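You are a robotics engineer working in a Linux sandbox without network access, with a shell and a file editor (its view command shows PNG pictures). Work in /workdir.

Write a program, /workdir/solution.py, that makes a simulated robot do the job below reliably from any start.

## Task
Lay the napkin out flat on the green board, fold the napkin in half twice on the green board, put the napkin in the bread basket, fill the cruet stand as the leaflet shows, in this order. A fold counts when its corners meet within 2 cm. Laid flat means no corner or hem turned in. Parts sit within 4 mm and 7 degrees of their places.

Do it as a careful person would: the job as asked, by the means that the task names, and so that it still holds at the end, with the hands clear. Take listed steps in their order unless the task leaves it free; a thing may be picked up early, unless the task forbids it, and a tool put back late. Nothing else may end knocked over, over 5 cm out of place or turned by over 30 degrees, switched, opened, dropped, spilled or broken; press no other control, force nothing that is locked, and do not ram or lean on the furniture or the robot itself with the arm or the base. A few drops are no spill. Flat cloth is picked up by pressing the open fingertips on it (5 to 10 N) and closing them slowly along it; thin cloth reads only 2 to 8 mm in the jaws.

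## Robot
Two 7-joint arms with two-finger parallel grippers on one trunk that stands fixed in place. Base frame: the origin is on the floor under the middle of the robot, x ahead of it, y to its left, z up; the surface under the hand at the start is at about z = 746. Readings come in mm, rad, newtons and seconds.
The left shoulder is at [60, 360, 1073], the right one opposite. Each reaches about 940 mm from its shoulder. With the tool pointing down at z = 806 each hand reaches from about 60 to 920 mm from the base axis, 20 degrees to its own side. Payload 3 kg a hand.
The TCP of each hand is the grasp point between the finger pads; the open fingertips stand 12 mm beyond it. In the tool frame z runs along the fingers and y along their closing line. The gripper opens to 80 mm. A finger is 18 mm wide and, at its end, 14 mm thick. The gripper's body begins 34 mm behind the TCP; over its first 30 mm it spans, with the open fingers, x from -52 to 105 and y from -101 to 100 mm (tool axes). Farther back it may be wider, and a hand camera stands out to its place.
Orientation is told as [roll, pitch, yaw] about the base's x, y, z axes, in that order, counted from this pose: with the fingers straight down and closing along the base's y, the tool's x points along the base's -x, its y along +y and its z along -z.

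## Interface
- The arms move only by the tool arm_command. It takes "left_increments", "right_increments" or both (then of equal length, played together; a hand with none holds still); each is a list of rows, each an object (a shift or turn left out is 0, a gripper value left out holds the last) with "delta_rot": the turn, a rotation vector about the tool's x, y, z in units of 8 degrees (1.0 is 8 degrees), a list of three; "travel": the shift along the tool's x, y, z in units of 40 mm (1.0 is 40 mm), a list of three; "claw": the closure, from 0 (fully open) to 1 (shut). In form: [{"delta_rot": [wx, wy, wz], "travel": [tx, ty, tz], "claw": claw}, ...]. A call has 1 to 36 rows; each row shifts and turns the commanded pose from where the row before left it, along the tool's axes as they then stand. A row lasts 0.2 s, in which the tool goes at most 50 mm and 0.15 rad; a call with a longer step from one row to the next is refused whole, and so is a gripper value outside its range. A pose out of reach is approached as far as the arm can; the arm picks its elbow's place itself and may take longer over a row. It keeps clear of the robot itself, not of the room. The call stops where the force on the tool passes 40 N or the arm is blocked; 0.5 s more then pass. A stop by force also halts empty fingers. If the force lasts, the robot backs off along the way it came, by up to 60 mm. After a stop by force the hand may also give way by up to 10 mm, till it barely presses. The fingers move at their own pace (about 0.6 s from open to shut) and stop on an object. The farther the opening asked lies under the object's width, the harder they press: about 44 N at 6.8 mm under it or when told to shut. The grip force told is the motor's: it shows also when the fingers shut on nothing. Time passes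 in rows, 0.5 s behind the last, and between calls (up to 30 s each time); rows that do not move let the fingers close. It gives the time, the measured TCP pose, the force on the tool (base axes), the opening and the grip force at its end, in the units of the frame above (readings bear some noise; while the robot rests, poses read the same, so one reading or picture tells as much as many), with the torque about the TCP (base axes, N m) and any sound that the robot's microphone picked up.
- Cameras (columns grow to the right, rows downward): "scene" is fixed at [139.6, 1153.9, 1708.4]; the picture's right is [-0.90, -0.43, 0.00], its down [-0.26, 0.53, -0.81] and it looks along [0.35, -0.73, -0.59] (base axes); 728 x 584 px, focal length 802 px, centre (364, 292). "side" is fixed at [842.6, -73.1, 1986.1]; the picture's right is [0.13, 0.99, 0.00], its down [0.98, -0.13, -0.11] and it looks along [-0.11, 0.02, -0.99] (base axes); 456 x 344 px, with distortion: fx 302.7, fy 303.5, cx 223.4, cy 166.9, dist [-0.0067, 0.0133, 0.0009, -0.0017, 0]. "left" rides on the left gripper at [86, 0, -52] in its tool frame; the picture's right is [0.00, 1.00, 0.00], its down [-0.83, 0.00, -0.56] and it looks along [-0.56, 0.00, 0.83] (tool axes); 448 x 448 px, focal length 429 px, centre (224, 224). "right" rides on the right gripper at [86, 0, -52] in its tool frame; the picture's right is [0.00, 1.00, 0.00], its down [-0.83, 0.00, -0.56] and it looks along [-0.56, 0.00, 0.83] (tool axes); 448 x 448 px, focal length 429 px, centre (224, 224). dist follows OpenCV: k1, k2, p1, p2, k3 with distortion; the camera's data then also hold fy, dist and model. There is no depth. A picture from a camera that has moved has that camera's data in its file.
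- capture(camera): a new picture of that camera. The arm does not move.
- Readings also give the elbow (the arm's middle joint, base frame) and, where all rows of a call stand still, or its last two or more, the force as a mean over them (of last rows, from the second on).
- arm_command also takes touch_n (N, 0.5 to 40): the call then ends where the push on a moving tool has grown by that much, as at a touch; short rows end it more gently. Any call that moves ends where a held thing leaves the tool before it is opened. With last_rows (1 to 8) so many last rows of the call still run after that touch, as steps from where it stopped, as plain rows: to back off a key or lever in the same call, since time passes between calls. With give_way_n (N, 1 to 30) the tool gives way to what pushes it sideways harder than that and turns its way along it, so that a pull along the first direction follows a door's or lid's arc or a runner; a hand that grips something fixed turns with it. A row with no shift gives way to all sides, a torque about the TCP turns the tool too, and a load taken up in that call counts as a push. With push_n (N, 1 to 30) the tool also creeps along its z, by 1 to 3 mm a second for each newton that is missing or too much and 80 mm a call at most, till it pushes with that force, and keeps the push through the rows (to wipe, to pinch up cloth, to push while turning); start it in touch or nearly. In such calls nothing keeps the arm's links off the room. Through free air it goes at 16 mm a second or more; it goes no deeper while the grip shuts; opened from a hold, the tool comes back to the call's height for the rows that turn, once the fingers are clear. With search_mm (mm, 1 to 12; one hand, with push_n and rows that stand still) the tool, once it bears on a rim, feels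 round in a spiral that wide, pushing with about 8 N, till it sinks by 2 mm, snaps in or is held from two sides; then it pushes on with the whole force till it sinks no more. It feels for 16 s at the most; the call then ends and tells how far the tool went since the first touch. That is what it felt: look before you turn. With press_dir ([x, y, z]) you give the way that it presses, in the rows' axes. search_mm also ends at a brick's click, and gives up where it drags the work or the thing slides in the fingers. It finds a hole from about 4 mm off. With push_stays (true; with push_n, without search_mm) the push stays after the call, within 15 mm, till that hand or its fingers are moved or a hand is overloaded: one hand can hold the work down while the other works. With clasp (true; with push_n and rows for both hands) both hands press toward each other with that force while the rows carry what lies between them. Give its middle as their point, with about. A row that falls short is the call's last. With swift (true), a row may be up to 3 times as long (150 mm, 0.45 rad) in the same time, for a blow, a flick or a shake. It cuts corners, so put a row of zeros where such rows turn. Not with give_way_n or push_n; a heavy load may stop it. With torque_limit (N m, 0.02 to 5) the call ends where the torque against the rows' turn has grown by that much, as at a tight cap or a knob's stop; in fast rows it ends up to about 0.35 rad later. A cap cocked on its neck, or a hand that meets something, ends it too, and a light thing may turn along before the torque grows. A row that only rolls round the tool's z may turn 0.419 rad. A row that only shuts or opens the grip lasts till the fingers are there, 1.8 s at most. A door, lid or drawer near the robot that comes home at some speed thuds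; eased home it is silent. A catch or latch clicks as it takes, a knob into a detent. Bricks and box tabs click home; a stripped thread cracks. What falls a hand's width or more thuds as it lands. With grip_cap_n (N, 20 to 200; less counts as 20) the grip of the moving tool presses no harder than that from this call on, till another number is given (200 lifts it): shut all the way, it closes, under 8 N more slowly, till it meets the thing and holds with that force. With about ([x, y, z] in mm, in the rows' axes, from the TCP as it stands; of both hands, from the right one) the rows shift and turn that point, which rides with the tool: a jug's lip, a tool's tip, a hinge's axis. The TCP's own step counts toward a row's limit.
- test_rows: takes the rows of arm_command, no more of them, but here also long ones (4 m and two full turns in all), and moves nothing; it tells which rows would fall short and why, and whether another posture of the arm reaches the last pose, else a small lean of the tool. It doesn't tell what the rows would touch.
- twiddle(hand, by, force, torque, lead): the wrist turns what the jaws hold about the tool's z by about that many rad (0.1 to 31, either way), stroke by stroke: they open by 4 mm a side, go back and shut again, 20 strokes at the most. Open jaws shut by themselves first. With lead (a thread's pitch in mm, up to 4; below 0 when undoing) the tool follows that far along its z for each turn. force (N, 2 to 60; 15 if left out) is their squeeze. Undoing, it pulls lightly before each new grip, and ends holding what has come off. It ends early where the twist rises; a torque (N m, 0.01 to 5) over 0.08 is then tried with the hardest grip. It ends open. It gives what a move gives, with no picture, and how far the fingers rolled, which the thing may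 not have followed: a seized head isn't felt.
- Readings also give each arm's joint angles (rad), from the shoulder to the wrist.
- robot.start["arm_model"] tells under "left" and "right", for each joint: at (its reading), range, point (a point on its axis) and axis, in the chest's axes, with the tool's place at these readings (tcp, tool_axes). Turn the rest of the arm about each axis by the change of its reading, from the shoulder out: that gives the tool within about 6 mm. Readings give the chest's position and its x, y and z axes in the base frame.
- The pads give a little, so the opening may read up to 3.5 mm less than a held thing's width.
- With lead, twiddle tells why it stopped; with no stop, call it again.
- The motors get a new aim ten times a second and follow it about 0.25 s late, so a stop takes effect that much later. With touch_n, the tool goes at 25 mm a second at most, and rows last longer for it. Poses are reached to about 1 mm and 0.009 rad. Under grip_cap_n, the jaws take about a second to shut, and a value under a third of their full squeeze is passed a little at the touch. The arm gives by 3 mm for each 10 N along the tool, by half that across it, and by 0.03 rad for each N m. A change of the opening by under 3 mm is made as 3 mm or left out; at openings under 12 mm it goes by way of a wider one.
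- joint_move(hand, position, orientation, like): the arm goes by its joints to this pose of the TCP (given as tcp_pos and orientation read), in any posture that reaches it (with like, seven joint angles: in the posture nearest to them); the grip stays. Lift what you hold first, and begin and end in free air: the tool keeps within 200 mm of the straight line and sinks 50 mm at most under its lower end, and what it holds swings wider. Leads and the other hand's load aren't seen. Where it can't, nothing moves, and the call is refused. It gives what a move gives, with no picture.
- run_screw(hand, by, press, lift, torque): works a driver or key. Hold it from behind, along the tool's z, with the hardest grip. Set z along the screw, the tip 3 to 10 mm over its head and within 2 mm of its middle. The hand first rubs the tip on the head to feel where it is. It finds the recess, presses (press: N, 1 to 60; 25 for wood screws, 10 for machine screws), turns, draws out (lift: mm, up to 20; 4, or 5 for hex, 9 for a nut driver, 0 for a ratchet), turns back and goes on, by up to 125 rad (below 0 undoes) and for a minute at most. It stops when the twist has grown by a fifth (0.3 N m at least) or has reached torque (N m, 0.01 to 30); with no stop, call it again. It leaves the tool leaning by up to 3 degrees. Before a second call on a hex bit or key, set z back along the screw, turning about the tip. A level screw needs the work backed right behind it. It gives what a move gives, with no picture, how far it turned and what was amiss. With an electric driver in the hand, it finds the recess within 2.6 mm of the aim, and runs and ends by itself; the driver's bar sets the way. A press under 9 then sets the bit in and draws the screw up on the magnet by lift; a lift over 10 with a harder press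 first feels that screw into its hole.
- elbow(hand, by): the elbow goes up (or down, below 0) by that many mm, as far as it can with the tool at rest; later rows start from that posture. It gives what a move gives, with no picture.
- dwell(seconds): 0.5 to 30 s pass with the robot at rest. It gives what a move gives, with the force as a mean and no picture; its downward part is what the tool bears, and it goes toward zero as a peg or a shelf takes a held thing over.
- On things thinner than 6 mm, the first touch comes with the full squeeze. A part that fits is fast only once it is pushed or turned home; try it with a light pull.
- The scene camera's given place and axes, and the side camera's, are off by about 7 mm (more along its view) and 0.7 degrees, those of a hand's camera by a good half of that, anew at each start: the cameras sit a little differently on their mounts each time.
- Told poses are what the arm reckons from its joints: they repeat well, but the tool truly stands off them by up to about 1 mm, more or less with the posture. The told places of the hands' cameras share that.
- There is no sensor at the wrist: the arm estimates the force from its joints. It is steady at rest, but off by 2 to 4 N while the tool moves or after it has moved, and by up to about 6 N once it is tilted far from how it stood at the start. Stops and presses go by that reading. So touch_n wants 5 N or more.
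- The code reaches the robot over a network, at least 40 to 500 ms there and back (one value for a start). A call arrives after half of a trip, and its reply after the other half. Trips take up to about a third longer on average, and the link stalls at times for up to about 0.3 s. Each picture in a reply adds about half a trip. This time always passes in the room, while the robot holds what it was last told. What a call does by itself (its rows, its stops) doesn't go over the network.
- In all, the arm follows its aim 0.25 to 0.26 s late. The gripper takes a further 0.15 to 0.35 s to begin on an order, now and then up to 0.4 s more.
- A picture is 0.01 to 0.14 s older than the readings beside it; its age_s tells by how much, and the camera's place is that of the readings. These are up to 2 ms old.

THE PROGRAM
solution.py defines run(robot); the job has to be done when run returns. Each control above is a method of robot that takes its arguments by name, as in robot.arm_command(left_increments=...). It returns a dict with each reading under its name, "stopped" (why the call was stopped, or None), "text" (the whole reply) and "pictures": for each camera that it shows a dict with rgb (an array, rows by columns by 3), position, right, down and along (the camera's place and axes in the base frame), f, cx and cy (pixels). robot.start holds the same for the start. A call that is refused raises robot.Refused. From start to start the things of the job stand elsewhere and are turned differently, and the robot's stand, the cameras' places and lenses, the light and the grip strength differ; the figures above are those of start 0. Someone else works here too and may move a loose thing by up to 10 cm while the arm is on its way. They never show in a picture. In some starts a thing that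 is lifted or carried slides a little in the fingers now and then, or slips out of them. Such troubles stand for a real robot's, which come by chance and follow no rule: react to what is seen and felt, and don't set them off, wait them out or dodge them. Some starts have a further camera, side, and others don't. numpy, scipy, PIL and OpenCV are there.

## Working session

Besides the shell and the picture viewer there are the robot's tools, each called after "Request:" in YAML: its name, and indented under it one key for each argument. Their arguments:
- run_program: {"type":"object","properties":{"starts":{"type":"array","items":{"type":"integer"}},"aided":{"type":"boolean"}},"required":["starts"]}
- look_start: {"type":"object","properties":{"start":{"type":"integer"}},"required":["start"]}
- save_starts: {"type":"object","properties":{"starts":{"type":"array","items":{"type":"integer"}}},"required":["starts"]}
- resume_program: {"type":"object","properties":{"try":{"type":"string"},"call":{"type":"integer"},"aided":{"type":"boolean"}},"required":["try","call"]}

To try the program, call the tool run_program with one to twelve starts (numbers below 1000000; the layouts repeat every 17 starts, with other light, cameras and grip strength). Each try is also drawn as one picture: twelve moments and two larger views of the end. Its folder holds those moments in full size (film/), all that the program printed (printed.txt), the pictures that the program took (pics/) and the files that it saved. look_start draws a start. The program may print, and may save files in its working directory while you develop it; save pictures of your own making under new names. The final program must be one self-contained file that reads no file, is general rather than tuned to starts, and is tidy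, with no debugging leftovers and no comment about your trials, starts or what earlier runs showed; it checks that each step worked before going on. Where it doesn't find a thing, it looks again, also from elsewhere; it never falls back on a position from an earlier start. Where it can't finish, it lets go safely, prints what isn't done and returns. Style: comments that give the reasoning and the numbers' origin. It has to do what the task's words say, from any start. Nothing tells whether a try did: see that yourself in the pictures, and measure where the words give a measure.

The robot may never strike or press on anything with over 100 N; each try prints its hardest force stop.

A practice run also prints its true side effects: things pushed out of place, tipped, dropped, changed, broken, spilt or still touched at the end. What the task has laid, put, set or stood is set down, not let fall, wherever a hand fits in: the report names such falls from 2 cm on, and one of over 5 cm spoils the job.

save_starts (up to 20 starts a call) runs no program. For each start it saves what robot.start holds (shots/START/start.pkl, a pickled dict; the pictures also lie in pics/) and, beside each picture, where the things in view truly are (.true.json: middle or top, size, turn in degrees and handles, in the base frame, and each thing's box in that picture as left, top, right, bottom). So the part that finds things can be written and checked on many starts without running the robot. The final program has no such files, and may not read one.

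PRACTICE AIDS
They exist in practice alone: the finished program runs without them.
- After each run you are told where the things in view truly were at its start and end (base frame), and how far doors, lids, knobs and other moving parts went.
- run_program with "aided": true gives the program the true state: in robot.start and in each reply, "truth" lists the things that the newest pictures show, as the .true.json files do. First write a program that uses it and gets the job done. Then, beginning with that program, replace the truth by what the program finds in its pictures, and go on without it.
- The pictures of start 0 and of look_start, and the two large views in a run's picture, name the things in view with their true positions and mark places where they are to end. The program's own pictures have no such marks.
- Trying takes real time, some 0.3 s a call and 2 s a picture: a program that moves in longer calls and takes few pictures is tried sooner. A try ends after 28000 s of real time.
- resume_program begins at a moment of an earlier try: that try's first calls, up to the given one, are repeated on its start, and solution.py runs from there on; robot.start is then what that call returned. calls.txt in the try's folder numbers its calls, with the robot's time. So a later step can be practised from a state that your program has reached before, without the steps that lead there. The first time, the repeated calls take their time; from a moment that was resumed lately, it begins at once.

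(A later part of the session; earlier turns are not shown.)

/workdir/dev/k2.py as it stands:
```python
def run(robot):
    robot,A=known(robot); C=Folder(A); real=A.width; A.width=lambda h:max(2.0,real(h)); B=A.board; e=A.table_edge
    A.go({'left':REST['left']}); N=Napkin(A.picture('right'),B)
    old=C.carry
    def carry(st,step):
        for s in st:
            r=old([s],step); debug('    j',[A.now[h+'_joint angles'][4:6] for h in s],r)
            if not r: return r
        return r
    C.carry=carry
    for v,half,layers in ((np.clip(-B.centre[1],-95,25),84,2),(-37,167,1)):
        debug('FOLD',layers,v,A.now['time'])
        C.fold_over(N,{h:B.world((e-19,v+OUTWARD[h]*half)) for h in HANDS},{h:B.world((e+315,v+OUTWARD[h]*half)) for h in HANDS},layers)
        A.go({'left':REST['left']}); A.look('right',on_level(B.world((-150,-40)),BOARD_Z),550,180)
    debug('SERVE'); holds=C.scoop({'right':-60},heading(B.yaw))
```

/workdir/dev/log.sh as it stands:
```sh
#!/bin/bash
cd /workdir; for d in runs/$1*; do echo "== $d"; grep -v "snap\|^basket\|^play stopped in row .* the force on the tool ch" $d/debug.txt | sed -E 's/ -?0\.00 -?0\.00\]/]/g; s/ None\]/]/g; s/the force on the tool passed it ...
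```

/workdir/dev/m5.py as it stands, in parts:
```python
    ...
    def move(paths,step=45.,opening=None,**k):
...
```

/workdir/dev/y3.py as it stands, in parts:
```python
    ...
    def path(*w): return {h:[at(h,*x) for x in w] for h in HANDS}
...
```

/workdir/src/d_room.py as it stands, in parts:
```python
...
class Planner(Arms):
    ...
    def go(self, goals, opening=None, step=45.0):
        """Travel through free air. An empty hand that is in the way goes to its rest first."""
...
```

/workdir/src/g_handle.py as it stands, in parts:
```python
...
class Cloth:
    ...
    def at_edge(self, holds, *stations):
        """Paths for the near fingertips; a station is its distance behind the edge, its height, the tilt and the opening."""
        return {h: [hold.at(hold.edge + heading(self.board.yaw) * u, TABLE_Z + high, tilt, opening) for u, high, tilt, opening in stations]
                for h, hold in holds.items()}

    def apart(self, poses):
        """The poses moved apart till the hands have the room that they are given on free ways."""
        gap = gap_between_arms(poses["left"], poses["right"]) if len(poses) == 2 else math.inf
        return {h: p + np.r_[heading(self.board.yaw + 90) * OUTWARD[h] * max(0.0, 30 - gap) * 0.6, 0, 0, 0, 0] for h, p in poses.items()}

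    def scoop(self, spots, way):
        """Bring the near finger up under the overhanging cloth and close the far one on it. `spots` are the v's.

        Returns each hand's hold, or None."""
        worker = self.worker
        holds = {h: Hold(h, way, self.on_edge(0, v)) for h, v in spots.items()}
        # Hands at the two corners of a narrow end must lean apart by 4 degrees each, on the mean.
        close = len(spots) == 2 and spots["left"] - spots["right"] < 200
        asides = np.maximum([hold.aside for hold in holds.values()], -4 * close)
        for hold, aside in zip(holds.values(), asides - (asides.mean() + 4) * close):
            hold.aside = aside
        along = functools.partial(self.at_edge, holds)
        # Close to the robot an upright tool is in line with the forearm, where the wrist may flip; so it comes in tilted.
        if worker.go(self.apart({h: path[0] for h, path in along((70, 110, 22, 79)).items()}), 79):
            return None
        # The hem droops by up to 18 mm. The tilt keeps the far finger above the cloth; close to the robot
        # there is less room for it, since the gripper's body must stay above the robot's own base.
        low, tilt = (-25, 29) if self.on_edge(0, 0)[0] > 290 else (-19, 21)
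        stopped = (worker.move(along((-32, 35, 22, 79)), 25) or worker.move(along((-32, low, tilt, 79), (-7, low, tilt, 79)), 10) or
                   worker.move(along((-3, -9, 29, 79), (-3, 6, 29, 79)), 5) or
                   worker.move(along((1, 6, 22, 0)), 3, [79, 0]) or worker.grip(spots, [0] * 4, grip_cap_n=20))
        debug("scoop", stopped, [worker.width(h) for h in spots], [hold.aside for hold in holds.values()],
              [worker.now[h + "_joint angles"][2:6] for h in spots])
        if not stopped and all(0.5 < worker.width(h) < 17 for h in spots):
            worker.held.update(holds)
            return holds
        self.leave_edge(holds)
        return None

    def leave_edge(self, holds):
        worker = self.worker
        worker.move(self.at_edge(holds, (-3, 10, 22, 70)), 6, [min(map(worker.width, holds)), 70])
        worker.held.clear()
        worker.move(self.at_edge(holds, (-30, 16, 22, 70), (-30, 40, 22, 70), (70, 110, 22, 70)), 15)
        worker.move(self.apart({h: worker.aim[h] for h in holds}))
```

```bash
cd /workdir && cat src/h_spread.py src/f_shape.py
```

```text
# ----------------------------------------------------------------------------- laying the napkin flat

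CORNER_HANG = 400.0                         # only a napkin held at a corner hangs down farther
LEVEL = 82.0                                # the lean of a hand that takes the hanging cloth from the side
# The way of the hands as they lay the cloth, as distance from its end and height. The lower hem touches the board
# while they already move along it, and is dragged for 4 cm, so that it is drawn out and not tucked under.
LAYING = ((385, 390), (365, 335), (350, 310), (295, 273), (95, 73), (32, 12), (0, 0))
ROUNDS = 30
CURLED, TURNED_IN = 11.0, 15.0      # how far a corner's outline stays back: up to 10 mm when flat, 17 mm and more when tucked


class Spreader(Cloth):
    """Hung from any point, the napkin's lowest tip is a corner. Hung from that corner and from a point of a far hem,
    it can be laid down with one whole hem free. Hung from that hem and laid down again, it lies flat."""

    def __init__(self, worker):
        super().__init__(worker)
        self.backgrounds = {}

    def at_posts(self, holder):
        """One hand above the station, and the other one's camera looking up at it from the side."""
        taker = other_hand(holder)
        return {holder: pose(STATION, HANG_Z, -150 * OUTWARD[holder]),
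                taker: camera_pose(on_level(STATION, 1020), 345, -90 * OUTWARD[taker], 104)}

    def sight(self, taker, yaw):
        view = self.worker.picture(taker)
        debug("   true", yaw, ROBOT[0].n, (truth(ROBOT[0].last, "napkin") or {}).get("own_corners"))
        return view, hanging_outline(view, self.backgrounds[taker]), yaw

    def scan(self, holder):
        """Turn the hanging cloth before the other hand's camera. Returns its shape, or None."""
        worker, taker, posts, sights = self.worker, other_hand(holder), self.at_posts(holder), []
        if worker.go({taker: posts[taker]}, 80) or not self.carry([{holder: posts[holder]}], 30):
            debug("scan no way")
            return None
        view, outline, _ = self.sight(taker, 0)
        # A short hang is let down till its tip is before the camera.
        lowest = at_station(view)[outline, 2].min(initial=1130)
        for yaw in np.linspace(-150, -10, 6) * OUTWARD[holder]:
            if not self.carry([{holder: pose(STATION, HANG_Z - max(0, lowest - 985), yaw)}], 25):
                return None
            worker.wait(0.5)
            sights.append(self.sight(taker, yaw))
        drape = Drape(sights)
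        return drape if len(drape.points) > 1000 else None

    def catch(self, holder, drape, lowest):
        """Turn the cloth's lowest tip, or else a high and narrow fold, toward the other hand, and close that on it."""
        worker, taker, plans = self.worker, other_hand(holder), []
        for way in range(0, 360, 10):
            point, thick = drape.bite(way, lowest)
            for swing in (0, 20, -20):
                approach = swing - 90 * OUTWARD[taker]
                yaw = wrap(approach - way + 80 * OUTWARD[holder]) - 80 * OUTWARD[holder]
                if abs(yaw + 80 * OUTWARD[holder]) < 125:
                    plans.append((thick + abs(swing) / 4 - 1.8 * point[2] * (not lowest), yaw, approach, point, thick))
        _, yaw, approach, point, thick = min(plans, key=lambda plan: plan[0])
        if not self.carry([{holder: pose(STATION, worker.aim[holder][2], yaw)}], 25):
            return False
        worker.wait(1.0)
        lag = drape.lag(*self.sight(taker, yaw))
        target = drape.turned(point, yaw + lag)
        p = pose(target, target[2], approach, heading(approach) * LEVEL)
        debug("catch", lowest, "hang", worker.aim[holder][2] - drape.tip()[2], "yaw", yaw, approach, lag, target, thick)
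        if worker.move({taker: backed(p, 70)}, opening=80) or worker.move({taker: p}, 15):
            return False
        worker.grip([taker], [60, 40, 20, 0, 0, 0], grip_cap_n=20)
        debug("  width", worker.width(taker))
        if 0.5 < worker.width(taker) < 25:
            worker.held.add(taker)
            return True
        worker.move({taker: backed(p, 120)}, 20, 80)
        return False

    def swing(self, holder, angles, abreast):
        """Stations that raise the taker and bring the holder round it to its own side, by angles from straight above.

        For the hands to end abreast, the taker makes room and comes upright on the way."""
        worker, taker, side = self.worker, other_hand(holder), OUTWARD[holder]
        high, low = worker.aim[holder], worker.aim[taker]
        length, stations = norm(high[:3] - low[:3]) - 22, []
        for angle in angles:
            up, out = heading(angle) * length
            part = angle / angles[-1]
            xy = low[:2] + (STATION - (0, side * length / 2 * abreast) - low[:2]) * part
            yaw = low[3] + (90 * side - low[3]) * part
            p = pose(xy, min(HANG_Z - max(up, 0), low[2] + (HANG_Z - low[2]) * angle / 80), yaw, heading(yaw) * LEVEL * (min(1, 2.5 * (1 - part)) if abreast else 1))
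            stations.append({taker: p, holder: pose(xy + (0, side * out), p[2] + up, high[3])})
        return stations

    def open_in_air(self, napkin):
        """Pick the cloth up, hand it over by its lowest tip till it hangs from a corner, then lay it down with both hands."""
        worker, holder = self.worker, "right"
        self.pinch(napkin)
        lifted = reaching(holder, raised(worker.aim[holder], 350))
        if not worker.held or not self.play([{holder: lifted}, {holder: pose(STATION, HANG_Z, 150)}], 40):
            return
        self.place = STATION
        for _ in range(6):
            drape = self.scan(holder)
            if drape is None:
                return
            short = worker.aim[holder][2] - drape.tip()[2] < CORNER_HANG
            if not self.catch(holder, drape, short):
                continue
            if not short:
                span = norm(worker.aim["left"][:3] - worker.aim["right"][:3])
                if self.play(self.swing(holder, (20, 45, 68, 90), True)):
                    self.lay(span - 12, -1)
                return
            if not self.play(self.swing(holder, (20, 45, 70, 95, 125), False)):
                return
            worker.grip([holder], [20, 40, 60, 80])
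            worker.held.remove(holder)
            holder = other_hand(holder)

    def lay(self, span, cloth_side):
        """Draw the hanging cloth down over the board, so that it lies beyond the hands (1) or before them (-1)."""
        worker, way = self.worker, heading(self.board.yaw) * cloth_side
        # The left hand keeps off the bottles. At the end the fingers lean toward the cloth, so that it leaves them flat.
        ends = {h: self.board.world((-168 if cloth_side > 0 else 122, min(-20, 92 - span / 2) + OUTWARD[h] * span / 2)) for h in HANDS}
        stations = [{h: reaching(h, pose(ends[h] + way * far, BOARD_Z + 28 + high, worker.aim[h][3], way * 20 * (high < 100)))
                     for h in HANDS} for far, high in LAYING]
        self.place = (ends["left"] + ends["right"]) / 2 + way * 150
        debug("lay", span, cloth_side, stations[-1])
        if self.play(stations[:1]):
            worker.wait(0.7)
            if self.play(stations[1:], 22):
                self.release()

    def slide_hem(self, napkin, hem, turn, goal):
        """Bring a hem's middle to a goal and turn it, with the hands on the cloth behind it."""
        spots = {h: napkin.inside(hem + rotation(self.board.yaw - turn) @ (95, 115 * OUTWARD[h]), 28) for h in HANDS}
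        spots["left"] -= heading(self.board.yaw + 90) * max(0.0, self.board.local(spots["left"])[1] - 88)
        return self.slide(spots, hem, goal, turn)

    def free_hem(self, napkin):
        """The longest straight edge that faces the robot, as its length and two points near its ends; or None."""
        edges = {turn: napkin.edge(self.board.yaw + turn) for turn in range(-60, 61, 2)}
        left, right = edges[max(edges, key=lambda turn: norm(edges[turn][0] - edges[turn][1]) - 1.2 * abs(turn))]
        inset = unit(right - left) * 32
        spots = napkin.nearest(left + inset), napkin.nearest(right - inset)
        return (norm(right - left), *spots) if norm(spots[0] - spots[1]) > 175 else None

    def lay_again(self, napkin, left, right, cloth_side):
        """Take the near edge at two points, let the cloth hang from it and lay it down anew."""
        span, turn = norm(left - right), wrap(self.board.yaw + 90 - bearing(left - right))
        v = min(90 - span / 2, max(-self.board.centre[1], -90))
        if not self.slide_hem(napkin, (left + right) / 2, turn, self.on_edge(-OVERHANG, v)):
            return False
        if holds := self.scoop({h: v + OUTWARD[h] * span / 2 for h in HANDS}, heading(self.board.yaw)):
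            lift = self.at_edge(holds, (10, 50, 20, 0), (70, 180, 15, 0))
            if self.carry([{h: lift[h][i] for h in HANDS} for i in range(2)], 20):
                self.lay(span - 3, cloth_side)
        return True

    def learn_backgrounds(self):
        for holder in HANDS:
            taker = other_hand(holder)
            if taker not in self.backgrounds:
                posts = self.at_posts(holder)
                if self.worker.go({taker: posts[taker]}, 80) or self.worker.go({holder: posts[holder]}):
                    raise GiveUp("the hands do not get to where the napkin is to hang")
                self.backgrounds[taker] = self.worker.picture(taker)

    def lay_flat(self):
        """Open the napkin, turn curled corners out and see that all of it lies on the board."""
        board, smoothed, sides = self.board, 0, None
        self.learn_backgrounds()
        for _ in range(ROUNDS):
            napkin = self.see()
            debug("t", self.worker.now["time"], "area", napkin.area / SIDE ** 2, (napkin.sides(), napkin.dents()) if napkin.area > 0.8 * SIDE ** 2 else "")
            middle, goal = napkin.box.centre, board.world((-10, -20))
            if napkin.lies_open():
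                dents = napkin.dents()[0]
                if (not board.covers(napkin.quad, 2).all() or board.local(middle)[1] > 5) and norm(goal - middle) > 12:
                    self.slide({"right": middle + unit(goal - middle) * 70}, middle, goal, board.yaw - napkin.box.yaw)
                    continue
                if dents.max() > (CURLED, TURNED_IN, math.inf)[smoothed]:
                    for corner in napkin.quad[dents > CURLED]:
                        self.smooth(napkin.nearest(corner), unit(corner - middle))
                    smoothed += 1
                    continue
                if dents.max() < TURNED_IN and board.covers(napkin.quad, 8).all():
                    return napkin
            smoothed = 0
            hem = self.free_hem(napkin) if napkin.area > 0.45 * SIDE ** 2 and board.covers(middle) else None
            debug("hem", hem, sides)
            if hem is None or sides is not None and len(sides) > 3:
                self.open_in_air(napkin)
                sides = []
            elif self.overhang(napkin.outline).max() > 3:
                self.slide({"right": middle + heading(board.yaw) * 40}, middle, middle + heading(board.yaw) * 60, 0)
            else:
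                # An edge that is not a whole hem, or has been tried, goes to the far side, which brings the other one near.
                sides = (sides or []) + [1 if hem[0] > SIDE - 25 and (sides or [0])[-1] != 1 else -1]
                if not self.lay_again(napkin, *hem[1:], sides[-1]):
                    sides += [0] * 3
        self.let_go()
        raise GiveUp("the napkin does not lie flat")


STATION = np.array([550.0, 0.0])    # where the cloth is hung up, midway between the shoulders
HANG_Z = 1325.0                     # as high as an upright hand gets there; the cloth's diagonal hangs clear from it
HORIZON = 900.0                     # lower down the bottles show behind the hanging cloth


def at_station(view):
    """Where each pixel's ray passes the station."""
    rays, home = view.rays(np.stack(np.indices(view.seen.shape)[::-1], -1)), STATION - view.position[:2]
    return view.position + rays * (norm(home) / (rays[..., :2] @ unit(home)))[..., None]


def hanging_outline(view, empty):
    """What is pinker than in the same view without the cloth, or much darker. Checks that are neither are closed over."""
    now, then = (cv2.GaussianBlur(v.rgb.astype(np.float32), (0, 0), 1) for v in (view, empty))
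    places = at_station(view)
    near = (np.linalg.norm(places[..., :2] - STATION, axis=-1) < 150) & (places[..., 2] > HORIZON) & view.seen
    # The camera sets its exposure anew; the least of some neighbours forgives a pixel's shift.
    darker = np.log((cv2.erode(then.mean(-1), disc(1)) + 12) / (now.mean(-1) + 12))
    darker -= np.median(darker[~near & (then.max(-1) < 240)])
    pinker = pinkness(now) - cv2.dilate(pinkness(then), disc(1))
    changed = near & ((darker > 0.3) | opened(pinker > 0.12, 1))
    red = changed & (pinker > 0.3)
    changed &= grown(red, 40)
    labels, count = ndimage.label(closed(changed, 14))
    reds = np.bincount(labels[red], minlength=count + 1)
    return ndimage.binary_fill_holes(labels == np.argmax(reds)) & (reds.max() > 100)


class Drape:
    """The shape of the hanging cloth, carved out of the outlines that it shows while the holding hand turns it.

    `points` are the middles of 4 mm cubes, round the holder's axis and as they would stand with its yaw at 0."""

    def __init__(self, sights):
        ticks = np.arange(-140.0, 141, 4)
        points = np.stack(np.meshgrid(ticks, ticks, np.arange(HORIZON, HORIZON + 270, 4)), -1).reshape(-1, 3)
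        # The cloth sways a little from one picture to the next, so each outline is given 3 mm more.
        misses = sum(sample(grown(outline, 4), view.project(self.turned(points, yaw))) < 0.5 for view, outline, yaw in sights)
        self.points = points[misses == 0]
        # A tip may be lost in the one view that sees it edge-on.
        self.with_tips = points[misses <= 1]

    @staticmethod
    def turned(points, yaw):
        return np.concatenate([STATION + points[..., :2] @ rotation(yaw).T, points[..., 2:]], -1)

    def lag(self, view, outline, yaw):
        """By how many degrees the cloth stands turned against the hand in this view."""
        seen = grown(outline, 4)[::8, ::8]

        def misfit(more):
            pixels = np.clip((view.project(self.turned(self.points, yaw + more)) / 8).round().astype(int), 0, len(seen) - 1)
            expected = np.zeros_like(seen)
            expected[pixels[:, 1], pixels[:, 0]] = True
            return (expected ^ seen).sum() + abs(more) / 2
        return min(range(-36, 37, 3), key=misfit)

    def tip(self):
        points = self.with_tips
        lowest = points[points[:, 2] <= np.sort(points[:, 2])[3]]
        return np.median(lowest, 0)

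    def bite(self, way, lowest):
        """Where level fingers that come along a bearing take the lowest tip, or else the fold that stands out toward them.

        Returns that point, 20 mm above the cloth's end, and how thick the cloth is there across the fingers."""
        points = self.with_tips if lowest else self.points
        along, across = (points[:, :2] @ rotation(way)).T
        end = self.tip() if lowest else points[np.argmin(np.c_[along, points[:, 2]] @ heading(25))]
        depth, level = end[:2] @ heading(way) + (-3 if lowest else 26), end[2] + 22
        taken = across[(np.abs(points[:, 2] - level) < 7) & (along < depth + 10) & (np.linalg.norm(points[:, :2] - end[:2], axis=1) < 70)]
        if not len(taken):
            return end, math.inf
        aside = end[:2] @ heading(way + 90) if lowest else (taken.min() + taken.max()) / 2
        return np.r_[rotation(way) @ (depth, aside), level], 2 * np.abs(taken - aside).max()
```

```bash
cd /workdir && ls runs | tail -8; dev/log.sh 097 220 | grep -v "^   true" | head -120
```

```text
096_start55
096_start59
096_start60
096_start61
097_start55
097_start59
097_start60
097_start61
== runs/097_start55
FOLD 2 25.0 2.50
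scoop None [2.00 2.00] [-5.5 -2.52] [[0.48 2.55 -1.95 0.43] [0.75 2.71 -2.09 0.53]]
    j [[-1.79 0.31] [-1.94 0.34]] True
    j [[-1.51 0.18] [-1.61 0.14]] True
    j [[-0.56 0.13] [-0.17 0.09]] True
    j [[-0.07 0.30] [0.21 0.33]] True
    j [[-0.14 0.47] [0.18 0.48]] True
    j [[-0.19 0.58] [0.14 0.59]] True
    j [[-0.20 0.69] [0.13 0.69]] True
moved {left:[0.00 -30] right:[30 0.00]} {left:18.0 right:18.0} {left:[616 49] right:[616 -119]}
  true [[542 -359 741] [592 -427 747] [527 -515 741] [419 -317 741]]
    j [[-0.25 0.64] [0.10 0.64]] True
FOLD 1 -37 48
  !! 29 row 5 (right hand): the arm was blocked (arm near the robot's body) [] sw [10 -4]
scoop stopped in row 5 (right hand): the arm was blocked (arm near the robot's body); the commanded pose is now the measured one [79 80] [0.00 20.0] [[0.79 2.59 -1.40 0.43] [0.79 2.91 -1.23 0.45]]
SERVE
scoop None [2.00] [2.75] [[0.63 2.72 -1.93 0.52]]
== runs/097_start59
FOLD 2 25.0 3.9
scoop None [2.00 2.00] [-4.0 -4.0] [[-0.16 2.25 -1.70 0.08] [-0.81 2.56 -0.77 -0.41]]
    j [[-1.40 0.08] [-0.88 -0.28]] True
    j [[-0.99 0.12] [-0.87 -0.03]] True
    j [[-0.48 0.29] [-0.27 0.20]] True
    j [[-0.27 0.53] [-0.09 0.48]] True
    j [[-0.25 0.73] [-0.11 0.68]] True
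    j [[-0.24 0.90] [-0.13 0.84]] True
    j [[-0.23 1.07] [-0.13 1.00]] True
moved {left:[-30 -30] right:[0.00 0.00]} {left:18.0 right:18.0} {left:[766 47] right:[765 -121]}
  true [[656 -416 741] [699 -469 749] [631 -557 741] [491 -367 743]]
    j [[-0.25 0.99] [-0.15 0.98]] True
FOLD 1 -37 52
scoop None [2.00 2.00] [0.00 0.00] [[0.32 2.28 -1.62 0.37] [0.52 2.51 -2.20 0.32]]
    j [[-1.42 0.36] [-1.97 0.20]] True
    j [[-1.13 0.38] [-1.43 0.13]] True
    j [[-0.74 0.51] [-0.60 0.28]] True
    j [[-0.55 0.73] [-0.46 0.57]] True
    j [[-0.51 0.92] [-0.48 0.78]] True
    j [[-0.48 1.07] [-0.49 0.94]] True
    j [[-0.45 1.25] [-0.48 1.09]] True
moved {left:[0.00 -30] right:[30 0.00]} {left:18.0 right:18.0} {left:[766 68] right:[765 -266]}
  true [[656 -416 741] [699 -469 749] [631 -557 741] [491 -367 743]]
    j [[-0.45 1.35] [-0.51 1.10]] True
SERVE
scoop None [2.00] [0.00] [[0.22 2.40 -1.92 0.26]]
== runs/097_start60
FOLD 2 -39 1.80
scoop None [2.00 2.00] [-4.0 -4.0] [[0.46 2.61 -2.00 0.41] [0.27 2.61 -2.05 0.34]]
    j [[-1.84 0.29] [-1.88 0.24]] True
    j [[-1.52 0.15] [-1.56 0.13]] True
    j [[-0.35 0.11] [-0.34 0.10]] True
    j [[0.15 0.32] [0.21 0.33]] True
    j [[0.12 0.47] [0.23 0.49]] True
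    j [[0.07 0.58] [0.24 0.59]] True
    j [[0.05 0.68] [0.23 0.70]] True
moved {left:[-30 -30] right:[-30 -30]} {left:18.0 right:18.0} {left:[615 84] right:[615 -84]}
  true [[546 -254 741] [580 -345 742] [464 -397 741] [376 -181 741]]
    j [[0.03 0.57] [0.24 0.59]] True
FOLD 1 -37 46
scoop None [2.00 2.00] [5.8 4.9] [[0.84 2.74 -1.86 0.65] [0.18 2.71 -1.86 0.39]]
    j [[-1.63 0.47] [-1.62 0.33]] True
    j [[-1.13 0.27] [-1.22 0.29]] True
    j [[-0.44 0.33] [-0.61 0.36]] True
    j [[-0.26 0.54] [-0.25 0.52]] True
    j [[-0.32 0.66] [-0.13 0.64]] True
    j [[-0.39 0.78] [-0.07 0.72]] True
    j [[-0.40 0.87] [-0.03 0.81]] True
moved {left:[0.00 -30] right:[-30 -30]} {left:18.0 right:18.0} {left:[615 169] right:[615 -165]}
  true [[546 -254 741] [580 -345 742] [464 -397 741] [376 -181 741]]
    j [[-0.46 0.84] [-0.02 0.72]] True
SERVE
scoop None [2.00] [0.00] [[0.38 2.52 -1.69 0.44]]
== runs/097_start61
FOLD 2 10.0 1.90
scoop None [2.00 2.00] [-4.7 -3.3] [[0.92 2.72 -2.03 0.67] [0.46 2.69 -1.97 0.44]]
    j [[-1.87 0.45] [-1.81 0.30]] True
    j [[-1.60 0.17] [-1.50 0.16]] True
    j [[-0.25 0.07] [-0.44 0.11]] True
    j [[0.28 0.28] [0.19 0.30]] True
    j [[0.33 0.43] [0.31 0.45]] True
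    j [[0.34 0.52] [0.39 0.55]] True
    j [[0.21 0.60] [0.41 0.65]] True
moved {left:[-30 -30] right:[0.00 -30]} {left:18.0 right:18.0} {left:[566 84] right:[566 -84]}
  true [[445 -323 741] [507 -377 742] [435 -461 741] [297 -278 741]]
    j [[0.15 0.48] [0.47 0.59]] True
FOLD 1 -37 46
  !! 29  [right(row 6: the arm would meet the robot's body; short by 4.0 mm] sw [-34 7]
scoop the left hand fell short by 20 mm [79 80] [1.30 20.0] [[2.21 2.84 -0.63 -0.29] [0.38 2.82 -1.48 0.62]]
SERVE
scoop None [2.00] [0.00] [[0.44 2.69 -1.83 0.46]]
```

```bash
cd /workdir && python - <<'E'
import re
s=open('src/g_handle.py').read()
s=s.replace("""        # Close to the robot an upright tool is in line with the forearm, where the wrist may flip; so it comes in tilted.
        if worker.go(self.apart({h: path[0] for h, path in along((70, 110, 22, 79)).items()}), 79):
""","""        # Close to the robot an upright tool is in line with the forearm, where the wrist may flip; so it comes in tilted.
        # Hands that are far apart are too near their shoulders for that, and tilt as they go down.
        first, then = (22, 22) if close or len(spots) == 1 else (0, 12)
        if worker.go(self.apart({h: path[0] for h, path in along((70, 110, first, 79)).items()}), 79):
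""")
s=s.replace("worker.move(along((-32, 35, 22, 79)), 25)","worker.move(along((-32, 35, then, 79)), 25)")
s=s.replace("""        worker.move(self.at_edge(holds, (-30, 16, 22, 70), (-30, 40, 22, 70), (70, 110, 22, 70)), 15)""",
"""        worker.move(self.at_edge(holds, (-30, 16, 20, 70), (-30, 40, 14, 70), (70, 110, 14, 70)), 15)""")
open('src/g_handle.py','w').write(s)
E
cat dev/exp.sh; cat dev/known.py | head -40; cat dev/b1.py; cat dev/dbg.py; dev/exp.sh dev/arm0.py dev/known.py dev/k2.py
```

```text
#!/bin/bash
# usage: dev/exp.sh file.py  -> solution.py = sources + debug helpers + experiment
cd /workdir; cat src/[a-y]_*.py dev/dbg.py "$@" > solution.py; python3 -m py_compile solution.py
CAL={51: ([-2.77, -2.57, -5.98, 0.23, -0.38, 0.1, 0.8, -4.92, 6.59, 0.28, 0.43, 0.05], [644.7, 40.27, 0.01], [860.0, -351.0, 1.04], -244.0), 54: ([-0.54, 1.61, 5.68, -0.12, -0.27, -0.02, 2.84, 4.09, 2.5, -0.07, 0.2, -0.02], [643.83, 90.92, 0.13], [870.0, -301.0, 12.4], -243.0), 55: ([-1.83, 1.13, -2.52, 0.3, -0.35, -0.02, 3.98, -1.15, -1.66, 0.28, 0.2, 0.1], [544.01, -60.04, 0.12], [844.0, -409.0, -0.56], -243.0), 59: ([-1.33, 0.82, 2.04, -0.16, 0.31, -0.01, 1.61, 2.35, 0.88, -0.11, 0.07, 0.19], [694.63, -61.6, -0.14], [929.0, -411.0, -4.0], -244.0), 60: ([0.73, -2.51, 2.51, 0.41, 0.21, 0.2, -2.27, -2.96, -4.8, 0.12, -0.08, 0.14], [543.13, 38.91, 0.08], [760.0, -325.0, -3.1], -243.0), 61: ([1.38, 4.01, 3.01, -0.21, 0.23, 0.04, -0.83, -1.01, 4.73, -0.04, 0.36, 0.3], [496.28, -10.0, -0.13], [745.0, -357.0, 20.2], -245.0), 64: ([-1.47, 1.24, 3.71, -0.05, -0.27, -0.06, 0.46, -0.89, 4.01, 0.02, -0.01, 0.27], [594.65, 90.67, 0.08], [824.0, -303.0, 13.1], -244.0), 67: ([-0.75, -1.4, 0.56, -0.07, 0.01, -0.07, 2.35, 3.4, 9.82, -0.3, 0.34, 0.01], [644.72, 90.79, 0.09], [895.0, -247.0, 23.2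], -244.0)}
def known(robot,start=None):
    """Skips the survey: the calibration of an earlier run of the same start, told by the true basket and board."""
    if 'arm_model' not in robot.start: ARMM.append(pickle.loads(ARM0))
    robot=Logged(robot,0); ROBOT.append(robot); A=Worker(robot)
    if start is None:
        T={t['name']:t for t in reversed(robot.start['truth'])}; g=lambda n:np.array(T[n].get('top') or T[n].get('centre') or T[n].get('middle'))[:2]
        start=min(CAL,key=lambda s:norm(g('green board')-CAL[s][1][:2])+norm(g('bread basket')-CAL[s][2][:2]))
    m,c,b,e=CAL[start]; A.mounts={'left':np.array(m[:6]),'right':np.array(m[6:])}
    A.board=Block(c[:2],c[2],(205,210),746); A.table_edge=e; A.basket=Basket(b[:2],b[2],(123,123),782); A.keep_to_board()
    return robot,A
LIMIT=950
class Late(Exception): pass
def run(robot):
    robot=Logged(robot,0); ROBOT.append(robot); A=Worker(robot); old=A.picture
    def picture(h):
        if A.now['time']>LIMIT: raise Late()
        return old(h)
    A.picture=picture
    try:
        A.survey(); debug('MOUNTS',{h:m for h,m in A.mounts.items()},A.board.centre,A.board.yaw); pickle.dump((A.mounts,A.board.centre,A.board.yaw),open('cal.pkl','wb'))
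        A.locate_basket(); A.feel_table_edge(); C=Folder(A); C.fold_and_serve(); debug('DONE',A.now['time'])
    except (GiveUp,Late) as e: debug('GIVEUP',repr(e))

import pickle, time, os
def nap(r,tag=''):
    for t in r.get('truth',[]):
        if t['name']=='napkin':
            print('   NAP',tag,np.array(t['own_corners']).astype(int).tolist(),t['lies_open'],t['top_z']); return np.array(t['own_corners'])
def truth(r,name):
    return next((t for t in r.get('truth',[]) if t['name']==name),None)
class Logged:
    def __init__(s,robot,verbose=True):
        s.r=robot; s.start=robot.start; s.Refused=robot.Refused; s.v=verbose; s.n=0; ARMM.extend([robot.start['arm_model']] if 'arm_model' in robot.start else [])
    def __getattr__(s,name):
        f=getattr(s.r,name)
        def call(**k):
            r=f(**k); s.n+=1; s.last=r
            if name=='arm_command' and s.v:
                hs=[h for h in HANDS if h+'_increments' in k]
                print('  #%d t=%.0f'%(s.n,r['time']),*['%s %s F%s w%.1f'%(h[0],r[h+'_tcp_pos'],r[h+'_ft_force'],r[h+'_grip_width']) for h in hs],{a:b for a,b in k.items() if 'incr' not in a} or '',(r['stopped'] or '')[:110])
            if name=='arm_command' and (r['stopped'] and 'as much as was asked' not in r['stopped'] or 'short' in r['text'] or 'reach' in r['text']):
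                debug('  !!',s.n,(r['stopped'] or '').replace('(the readings are from after the stop)','').split(';')[0][11:],[l[:5]+l[l.find('(row'):][:60] for l in r['text'].split('\n') if 'out of reach' in l],'sw',[swivel(r,h) for h in HANDS])
            return r
        return call

def _fmt(x):
    if isinstance(x,dict): return '{'+' '.join('%s:%s'%(k,_fmt(v)) for k,v in x.items())+'}'
    if isinstance(x,(np.ndarray,list,tuple)): return '['+' '.join(_fmt(v) for v in x)+']'
    if isinstance(x,(float,np.floating)): return ('%.2f'%x if abs(x)<3 else '%.1f'%x if abs(x)<30 else '%.0f'%x)
    return str(x)
LOG=[]
def debug(*a):
    line=' '.join(_fmt(x) for x in a); LOG.append(line)
    with open('debug.txt','a') as f: f.write(line+'\n')
OFFSET=np.zeros(2)
SNAP=[0]; ROBOT=[]
def snap(N,C=None):
    im=np.clip(N.plan.rgb*1.1,0,255).astype(np.uint8).copy(); o=N.plan.origin; I=lambda p:tuple(np.round(p-o).astype(int).tolist())
    if C is None: SNAP[0]+=1
    m=(360,360)
    if N.area:
        cv2.polylines(im,[(N.outline-o).round().astype(np.int32)],True,(0,255,255),1)
        m=np.clip(((N.outline.min(0)+N.outline.max(0))/2-o).astype(int),240,480)
    t=ROBOT and truth(ROBOT[0].last,'napkin')
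    if t:
        for k in t['own_corners']: cv2.circle(im,I(N.plan.view.locate(N.plan.view.project(k),747)),5,(0,60,255),2)
        if C is None: debug('  snap',SNAP[0],'#%d'%ROBOT[0].n,t['lies_open'],np.array(t['own_corners']),t['top_z'])
    cv2.imwrite('n%02d.png'%SNAP[0],im[m[1]-240:m[1]+240,m[0]-240:m[0]+240,::-1])

def wrist_of(r,h):
    M=ARMM[0][h]; q=np.array(r[h+'_joint angles'])-M['at']; p=np.array(M['point'][5],float)
    for j in (3,2,1,0): o=np.array(M['point'][j]); p=o+Rotation.from_rotvec(np.array(M['axis'][j])*q[j]).apply(p-o)
    return p+[0,0,1073.]
ARMM=[]
def swivel(r,h):
    if not ARMM: return 0
    a=unit(wrist_of(r,h)-SHOULDER[h]); e=np.array(r[h+'_elbow'])-SHOULDER[h]; side=unit(np.cross([0,0,1.],a)); up=np.cross(a,side)
    return round(math.degrees(math.atan2(e@side*OUTWARD[h],e@up)))
def truly():
    t=truth(ROBOT[0].capture(camera='scene'),'napkin'); return np.array(t['own_corners']) if t else None
def peek(): ROBOT[0].capture(camera='scene')
```

Request:
run_program:
  starts: [55,61,60]
  aided: true

```text
start 55: the program ran to its end; ended at 115 s after 60 calls; force stops 0; side effects: none; picture: runs/098_start55/film.png
truly, at the start (base frame, mm): napkin middle [497.0, -403.0, 755.0], its own corners [[542.0, -359.0, 741.0], [592.0, -427.0, 747.0], [527.0, -515.0, 741.0], [419.0, -317.0, 741.0]], 31% lying open; green board top [545.0, -60.0, 746.0], turned 90.0 degrees; bread basket top [844.0, -408.0, 745.0], turned -91.0 degrees; cruet stand middle [630.0, 273.0, 796.0], turned -90.0 degrees; oil cruet middle [438.0, 336.0, 810.0], turned 83.0 degrees; chilli oil bottle middle [513.0, 284.0, 789.0], turned -121.0 degrees; vinegar cruet middle [620.0, 450.0, 810.0], turned -85.0 degrees; salt shaker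 middle [517.0, 190.0, 773.0], turned -171.0 degrees; toothpick holder middle [549.0, 451.0, 771.0], turned -160.0 degrees; pepper shaker middle [424.0, 243.0, 773.0], turned 43.0 degrees; cruet stand leaflet middle [865.0, 140.0, 873.0], turned -87.0 degrees
truly, at the end (base frame, mm): napkin middle [497.0, -403.0, 755.0], its own corners [[542.0, -359.0, 741.0], [592.0, -427.0, 747.0], [527.0, -515.0, 741.0], [419.0, -317.0, 741.0]], 31% lying open; green board top [545.0, -60.0, 746.0], turned 90.0 degrees; bread basket top [844.0, -408.0, 745.0], turned -91.0 degrees; cruet stand middle [630.0, 273.0, 796.0], turned -90.0 degrees; oil cruet middle [438.0, 336.0, 810.0], turned 83.0 degrees; chilli oil bottle middle [513.0, 284.0, 789.0], turned -121.0 degrees; vinegar cruet middle [620.0, 450.0, 810.0], turned -85.0 degrees; salt shaker middle [517.0, 190.0, 773.0], turned -171.0 degrees; pepper shaker middle [424.0, 243.0, 773.0], turned 43.0 degrees

start 61: the program ran to its end; ended at 86 s after 41 calls; force stops 0; side effects: none; picture: runs/098_start61/film.png
truly, at the start (base frame, mm): napkin middle [404.0, -350.0, 756.0], its own corners [[445.0, -323.0, 741.0], [507.0, -377.0, 742.0], [435.0, -461.0, 741.0], [297.0, -278.0, 741.0]], 28% lying open; green board top [495.0, -10.0, 746.0], turned 90.0 degrees; bread basket top [742.0, -357.0, 745.0], turned -70.0 degrees; cruet stand middle [601.0, 306.0, 796.0], turned 109.0 degrees; oil cruet middle [494.0, 487.0, 810.0], turned 157.0 degrees; chilli oil bottle middle [312.0, 235.0, 789.0], turned -155.0 degrees; vinegar cruet middle [318.0, 295.0, 810.0], turned -21.0 degrees; salt shaker middle [368.0, 222.0, 773.0], turned 136.0 degrees; toothpick holder middle [398.0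, 298.0, 771.0], turned -5.0 degrees; pepper shaker middle [375.0, 361.0, 773.0], turned -111.0 degrees; bread basket middle [742.0, -357.0, 760.0], turned -70.0 degrees; cruet stand leaflet middle [807.0, 253.0, 873.0], turned -87.0 degrees
truly, at the end (base frame, mm): napkin middle [404.0, -350.0, 756.0], its own corners [[445.0, -323.0, 741.0], [507.0, -377.0, 742.0], [435.0, -461.0, 741.0], [297.0, -278.0, 741.0]], 28% lying open; green board top [495.0, -10.0, 746.0], turned 90.0 degrees; bread basket top [742.0, -357.0, 745.0], turned -70.0 degrees; cruet stand middle [601.0, 306.0, 796.0], turned 109.0 degrees; oil cruet middle [494.0, 487.0, 810.0], turned 157.0 degrees; chilli oil bottle middle [312.0, 235.0, 789.0], turned -155.0 degrees; vinegar cruet middle [318.0, 295.0, 810.0], turned -21.0 degrees; salt shaker middle [368.0, 222.0, 773.0], turned 136.0 degrees; toothpick holder middle [398.0, 298.0, 771.0], turned -5.0 degrees; pepper shaker middle [375.0, 361.0, 773.0], turned -111.0 degrees

start 60: the program ran to its end; ended at 105 s after 56 calls; force stops 0; side effects: none; picture: runs/098_start60/film.png
truly, at the start (base frame, mm): napkin middle [486.0, -296.0, 758.0], its own corners [[546.0, -254.0, 741.0], [580.0, -345.0, 742.0], [464.0, -397.0, 741.0], [376.0, -181.0, 741.0]], 32% lying open; green board top [545.0, 40.0, 746.0], turned 90.0 degrees; bread basket top [761.0, -322.0, 745.0], turned -93.0 degrees; cruet stand middle [610.0, 370.0, 796.0], turned 86.0 degrees; oil cruet middle [571.0, 596.0, 810.0], turned 175.0 degrees; chilli oil bottle middle [484.0, 508.0, 789.0], turned -106.0 degrees; vinegar cruet middle [476.0, 271.0, 810.0], turned 38.0 degrees; salt shaker middle [479.0, 349.0, 773.0],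 turned -103.0 degrees; toothpick holder middle [569.0, 509.0, 771.0], turned -124.0 degrees; pepper shaker middle [406.0, 369.0, 773.0], turned 33.0 degrees; bread basket middle [761.0, -322.0, 760.0], turned -93.0 degrees; cruet stand leaflet middle [884.0, 258.0, 873.0], turned -91.0 degrees
truly, at the end (base frame, mm): napkin middle [486.0, -296.0, 758.0], its own corners [[546.0, -254.0, 741.0], [580.0, -345.0, 742.0], [464.0, -397.0, 741.0], [376.0, -181.0, 741.0]], 32% lying open; green board top [545.0, 40.0, 746.0], turned 90.0 degrees; bread basket top [761.0, -322.0, 745.0], turned -93.0 degrees; cruet stand middle [610.0, 370.0, 796.0], turned 86.0 degrees; oil cruet middle [571.0, 596.0, 810.0], turned 175.0 degrees; chilli oil bottle middle [484.0, 508.0, 789.0], turned -106.0 degrees; vinegar cruet middle [476.0, 271.0, 810.0], turned 38.0 degrees; salt shaker middle [479.0, 349.0, 773.0], turned -103.0 degrees; toothpick holder middle [569.0, 509.0, 771.0], turned -124.0 degrees; pepper shaker middle [406.0, 369.0, 773.0], turned 33.0 degrees
```

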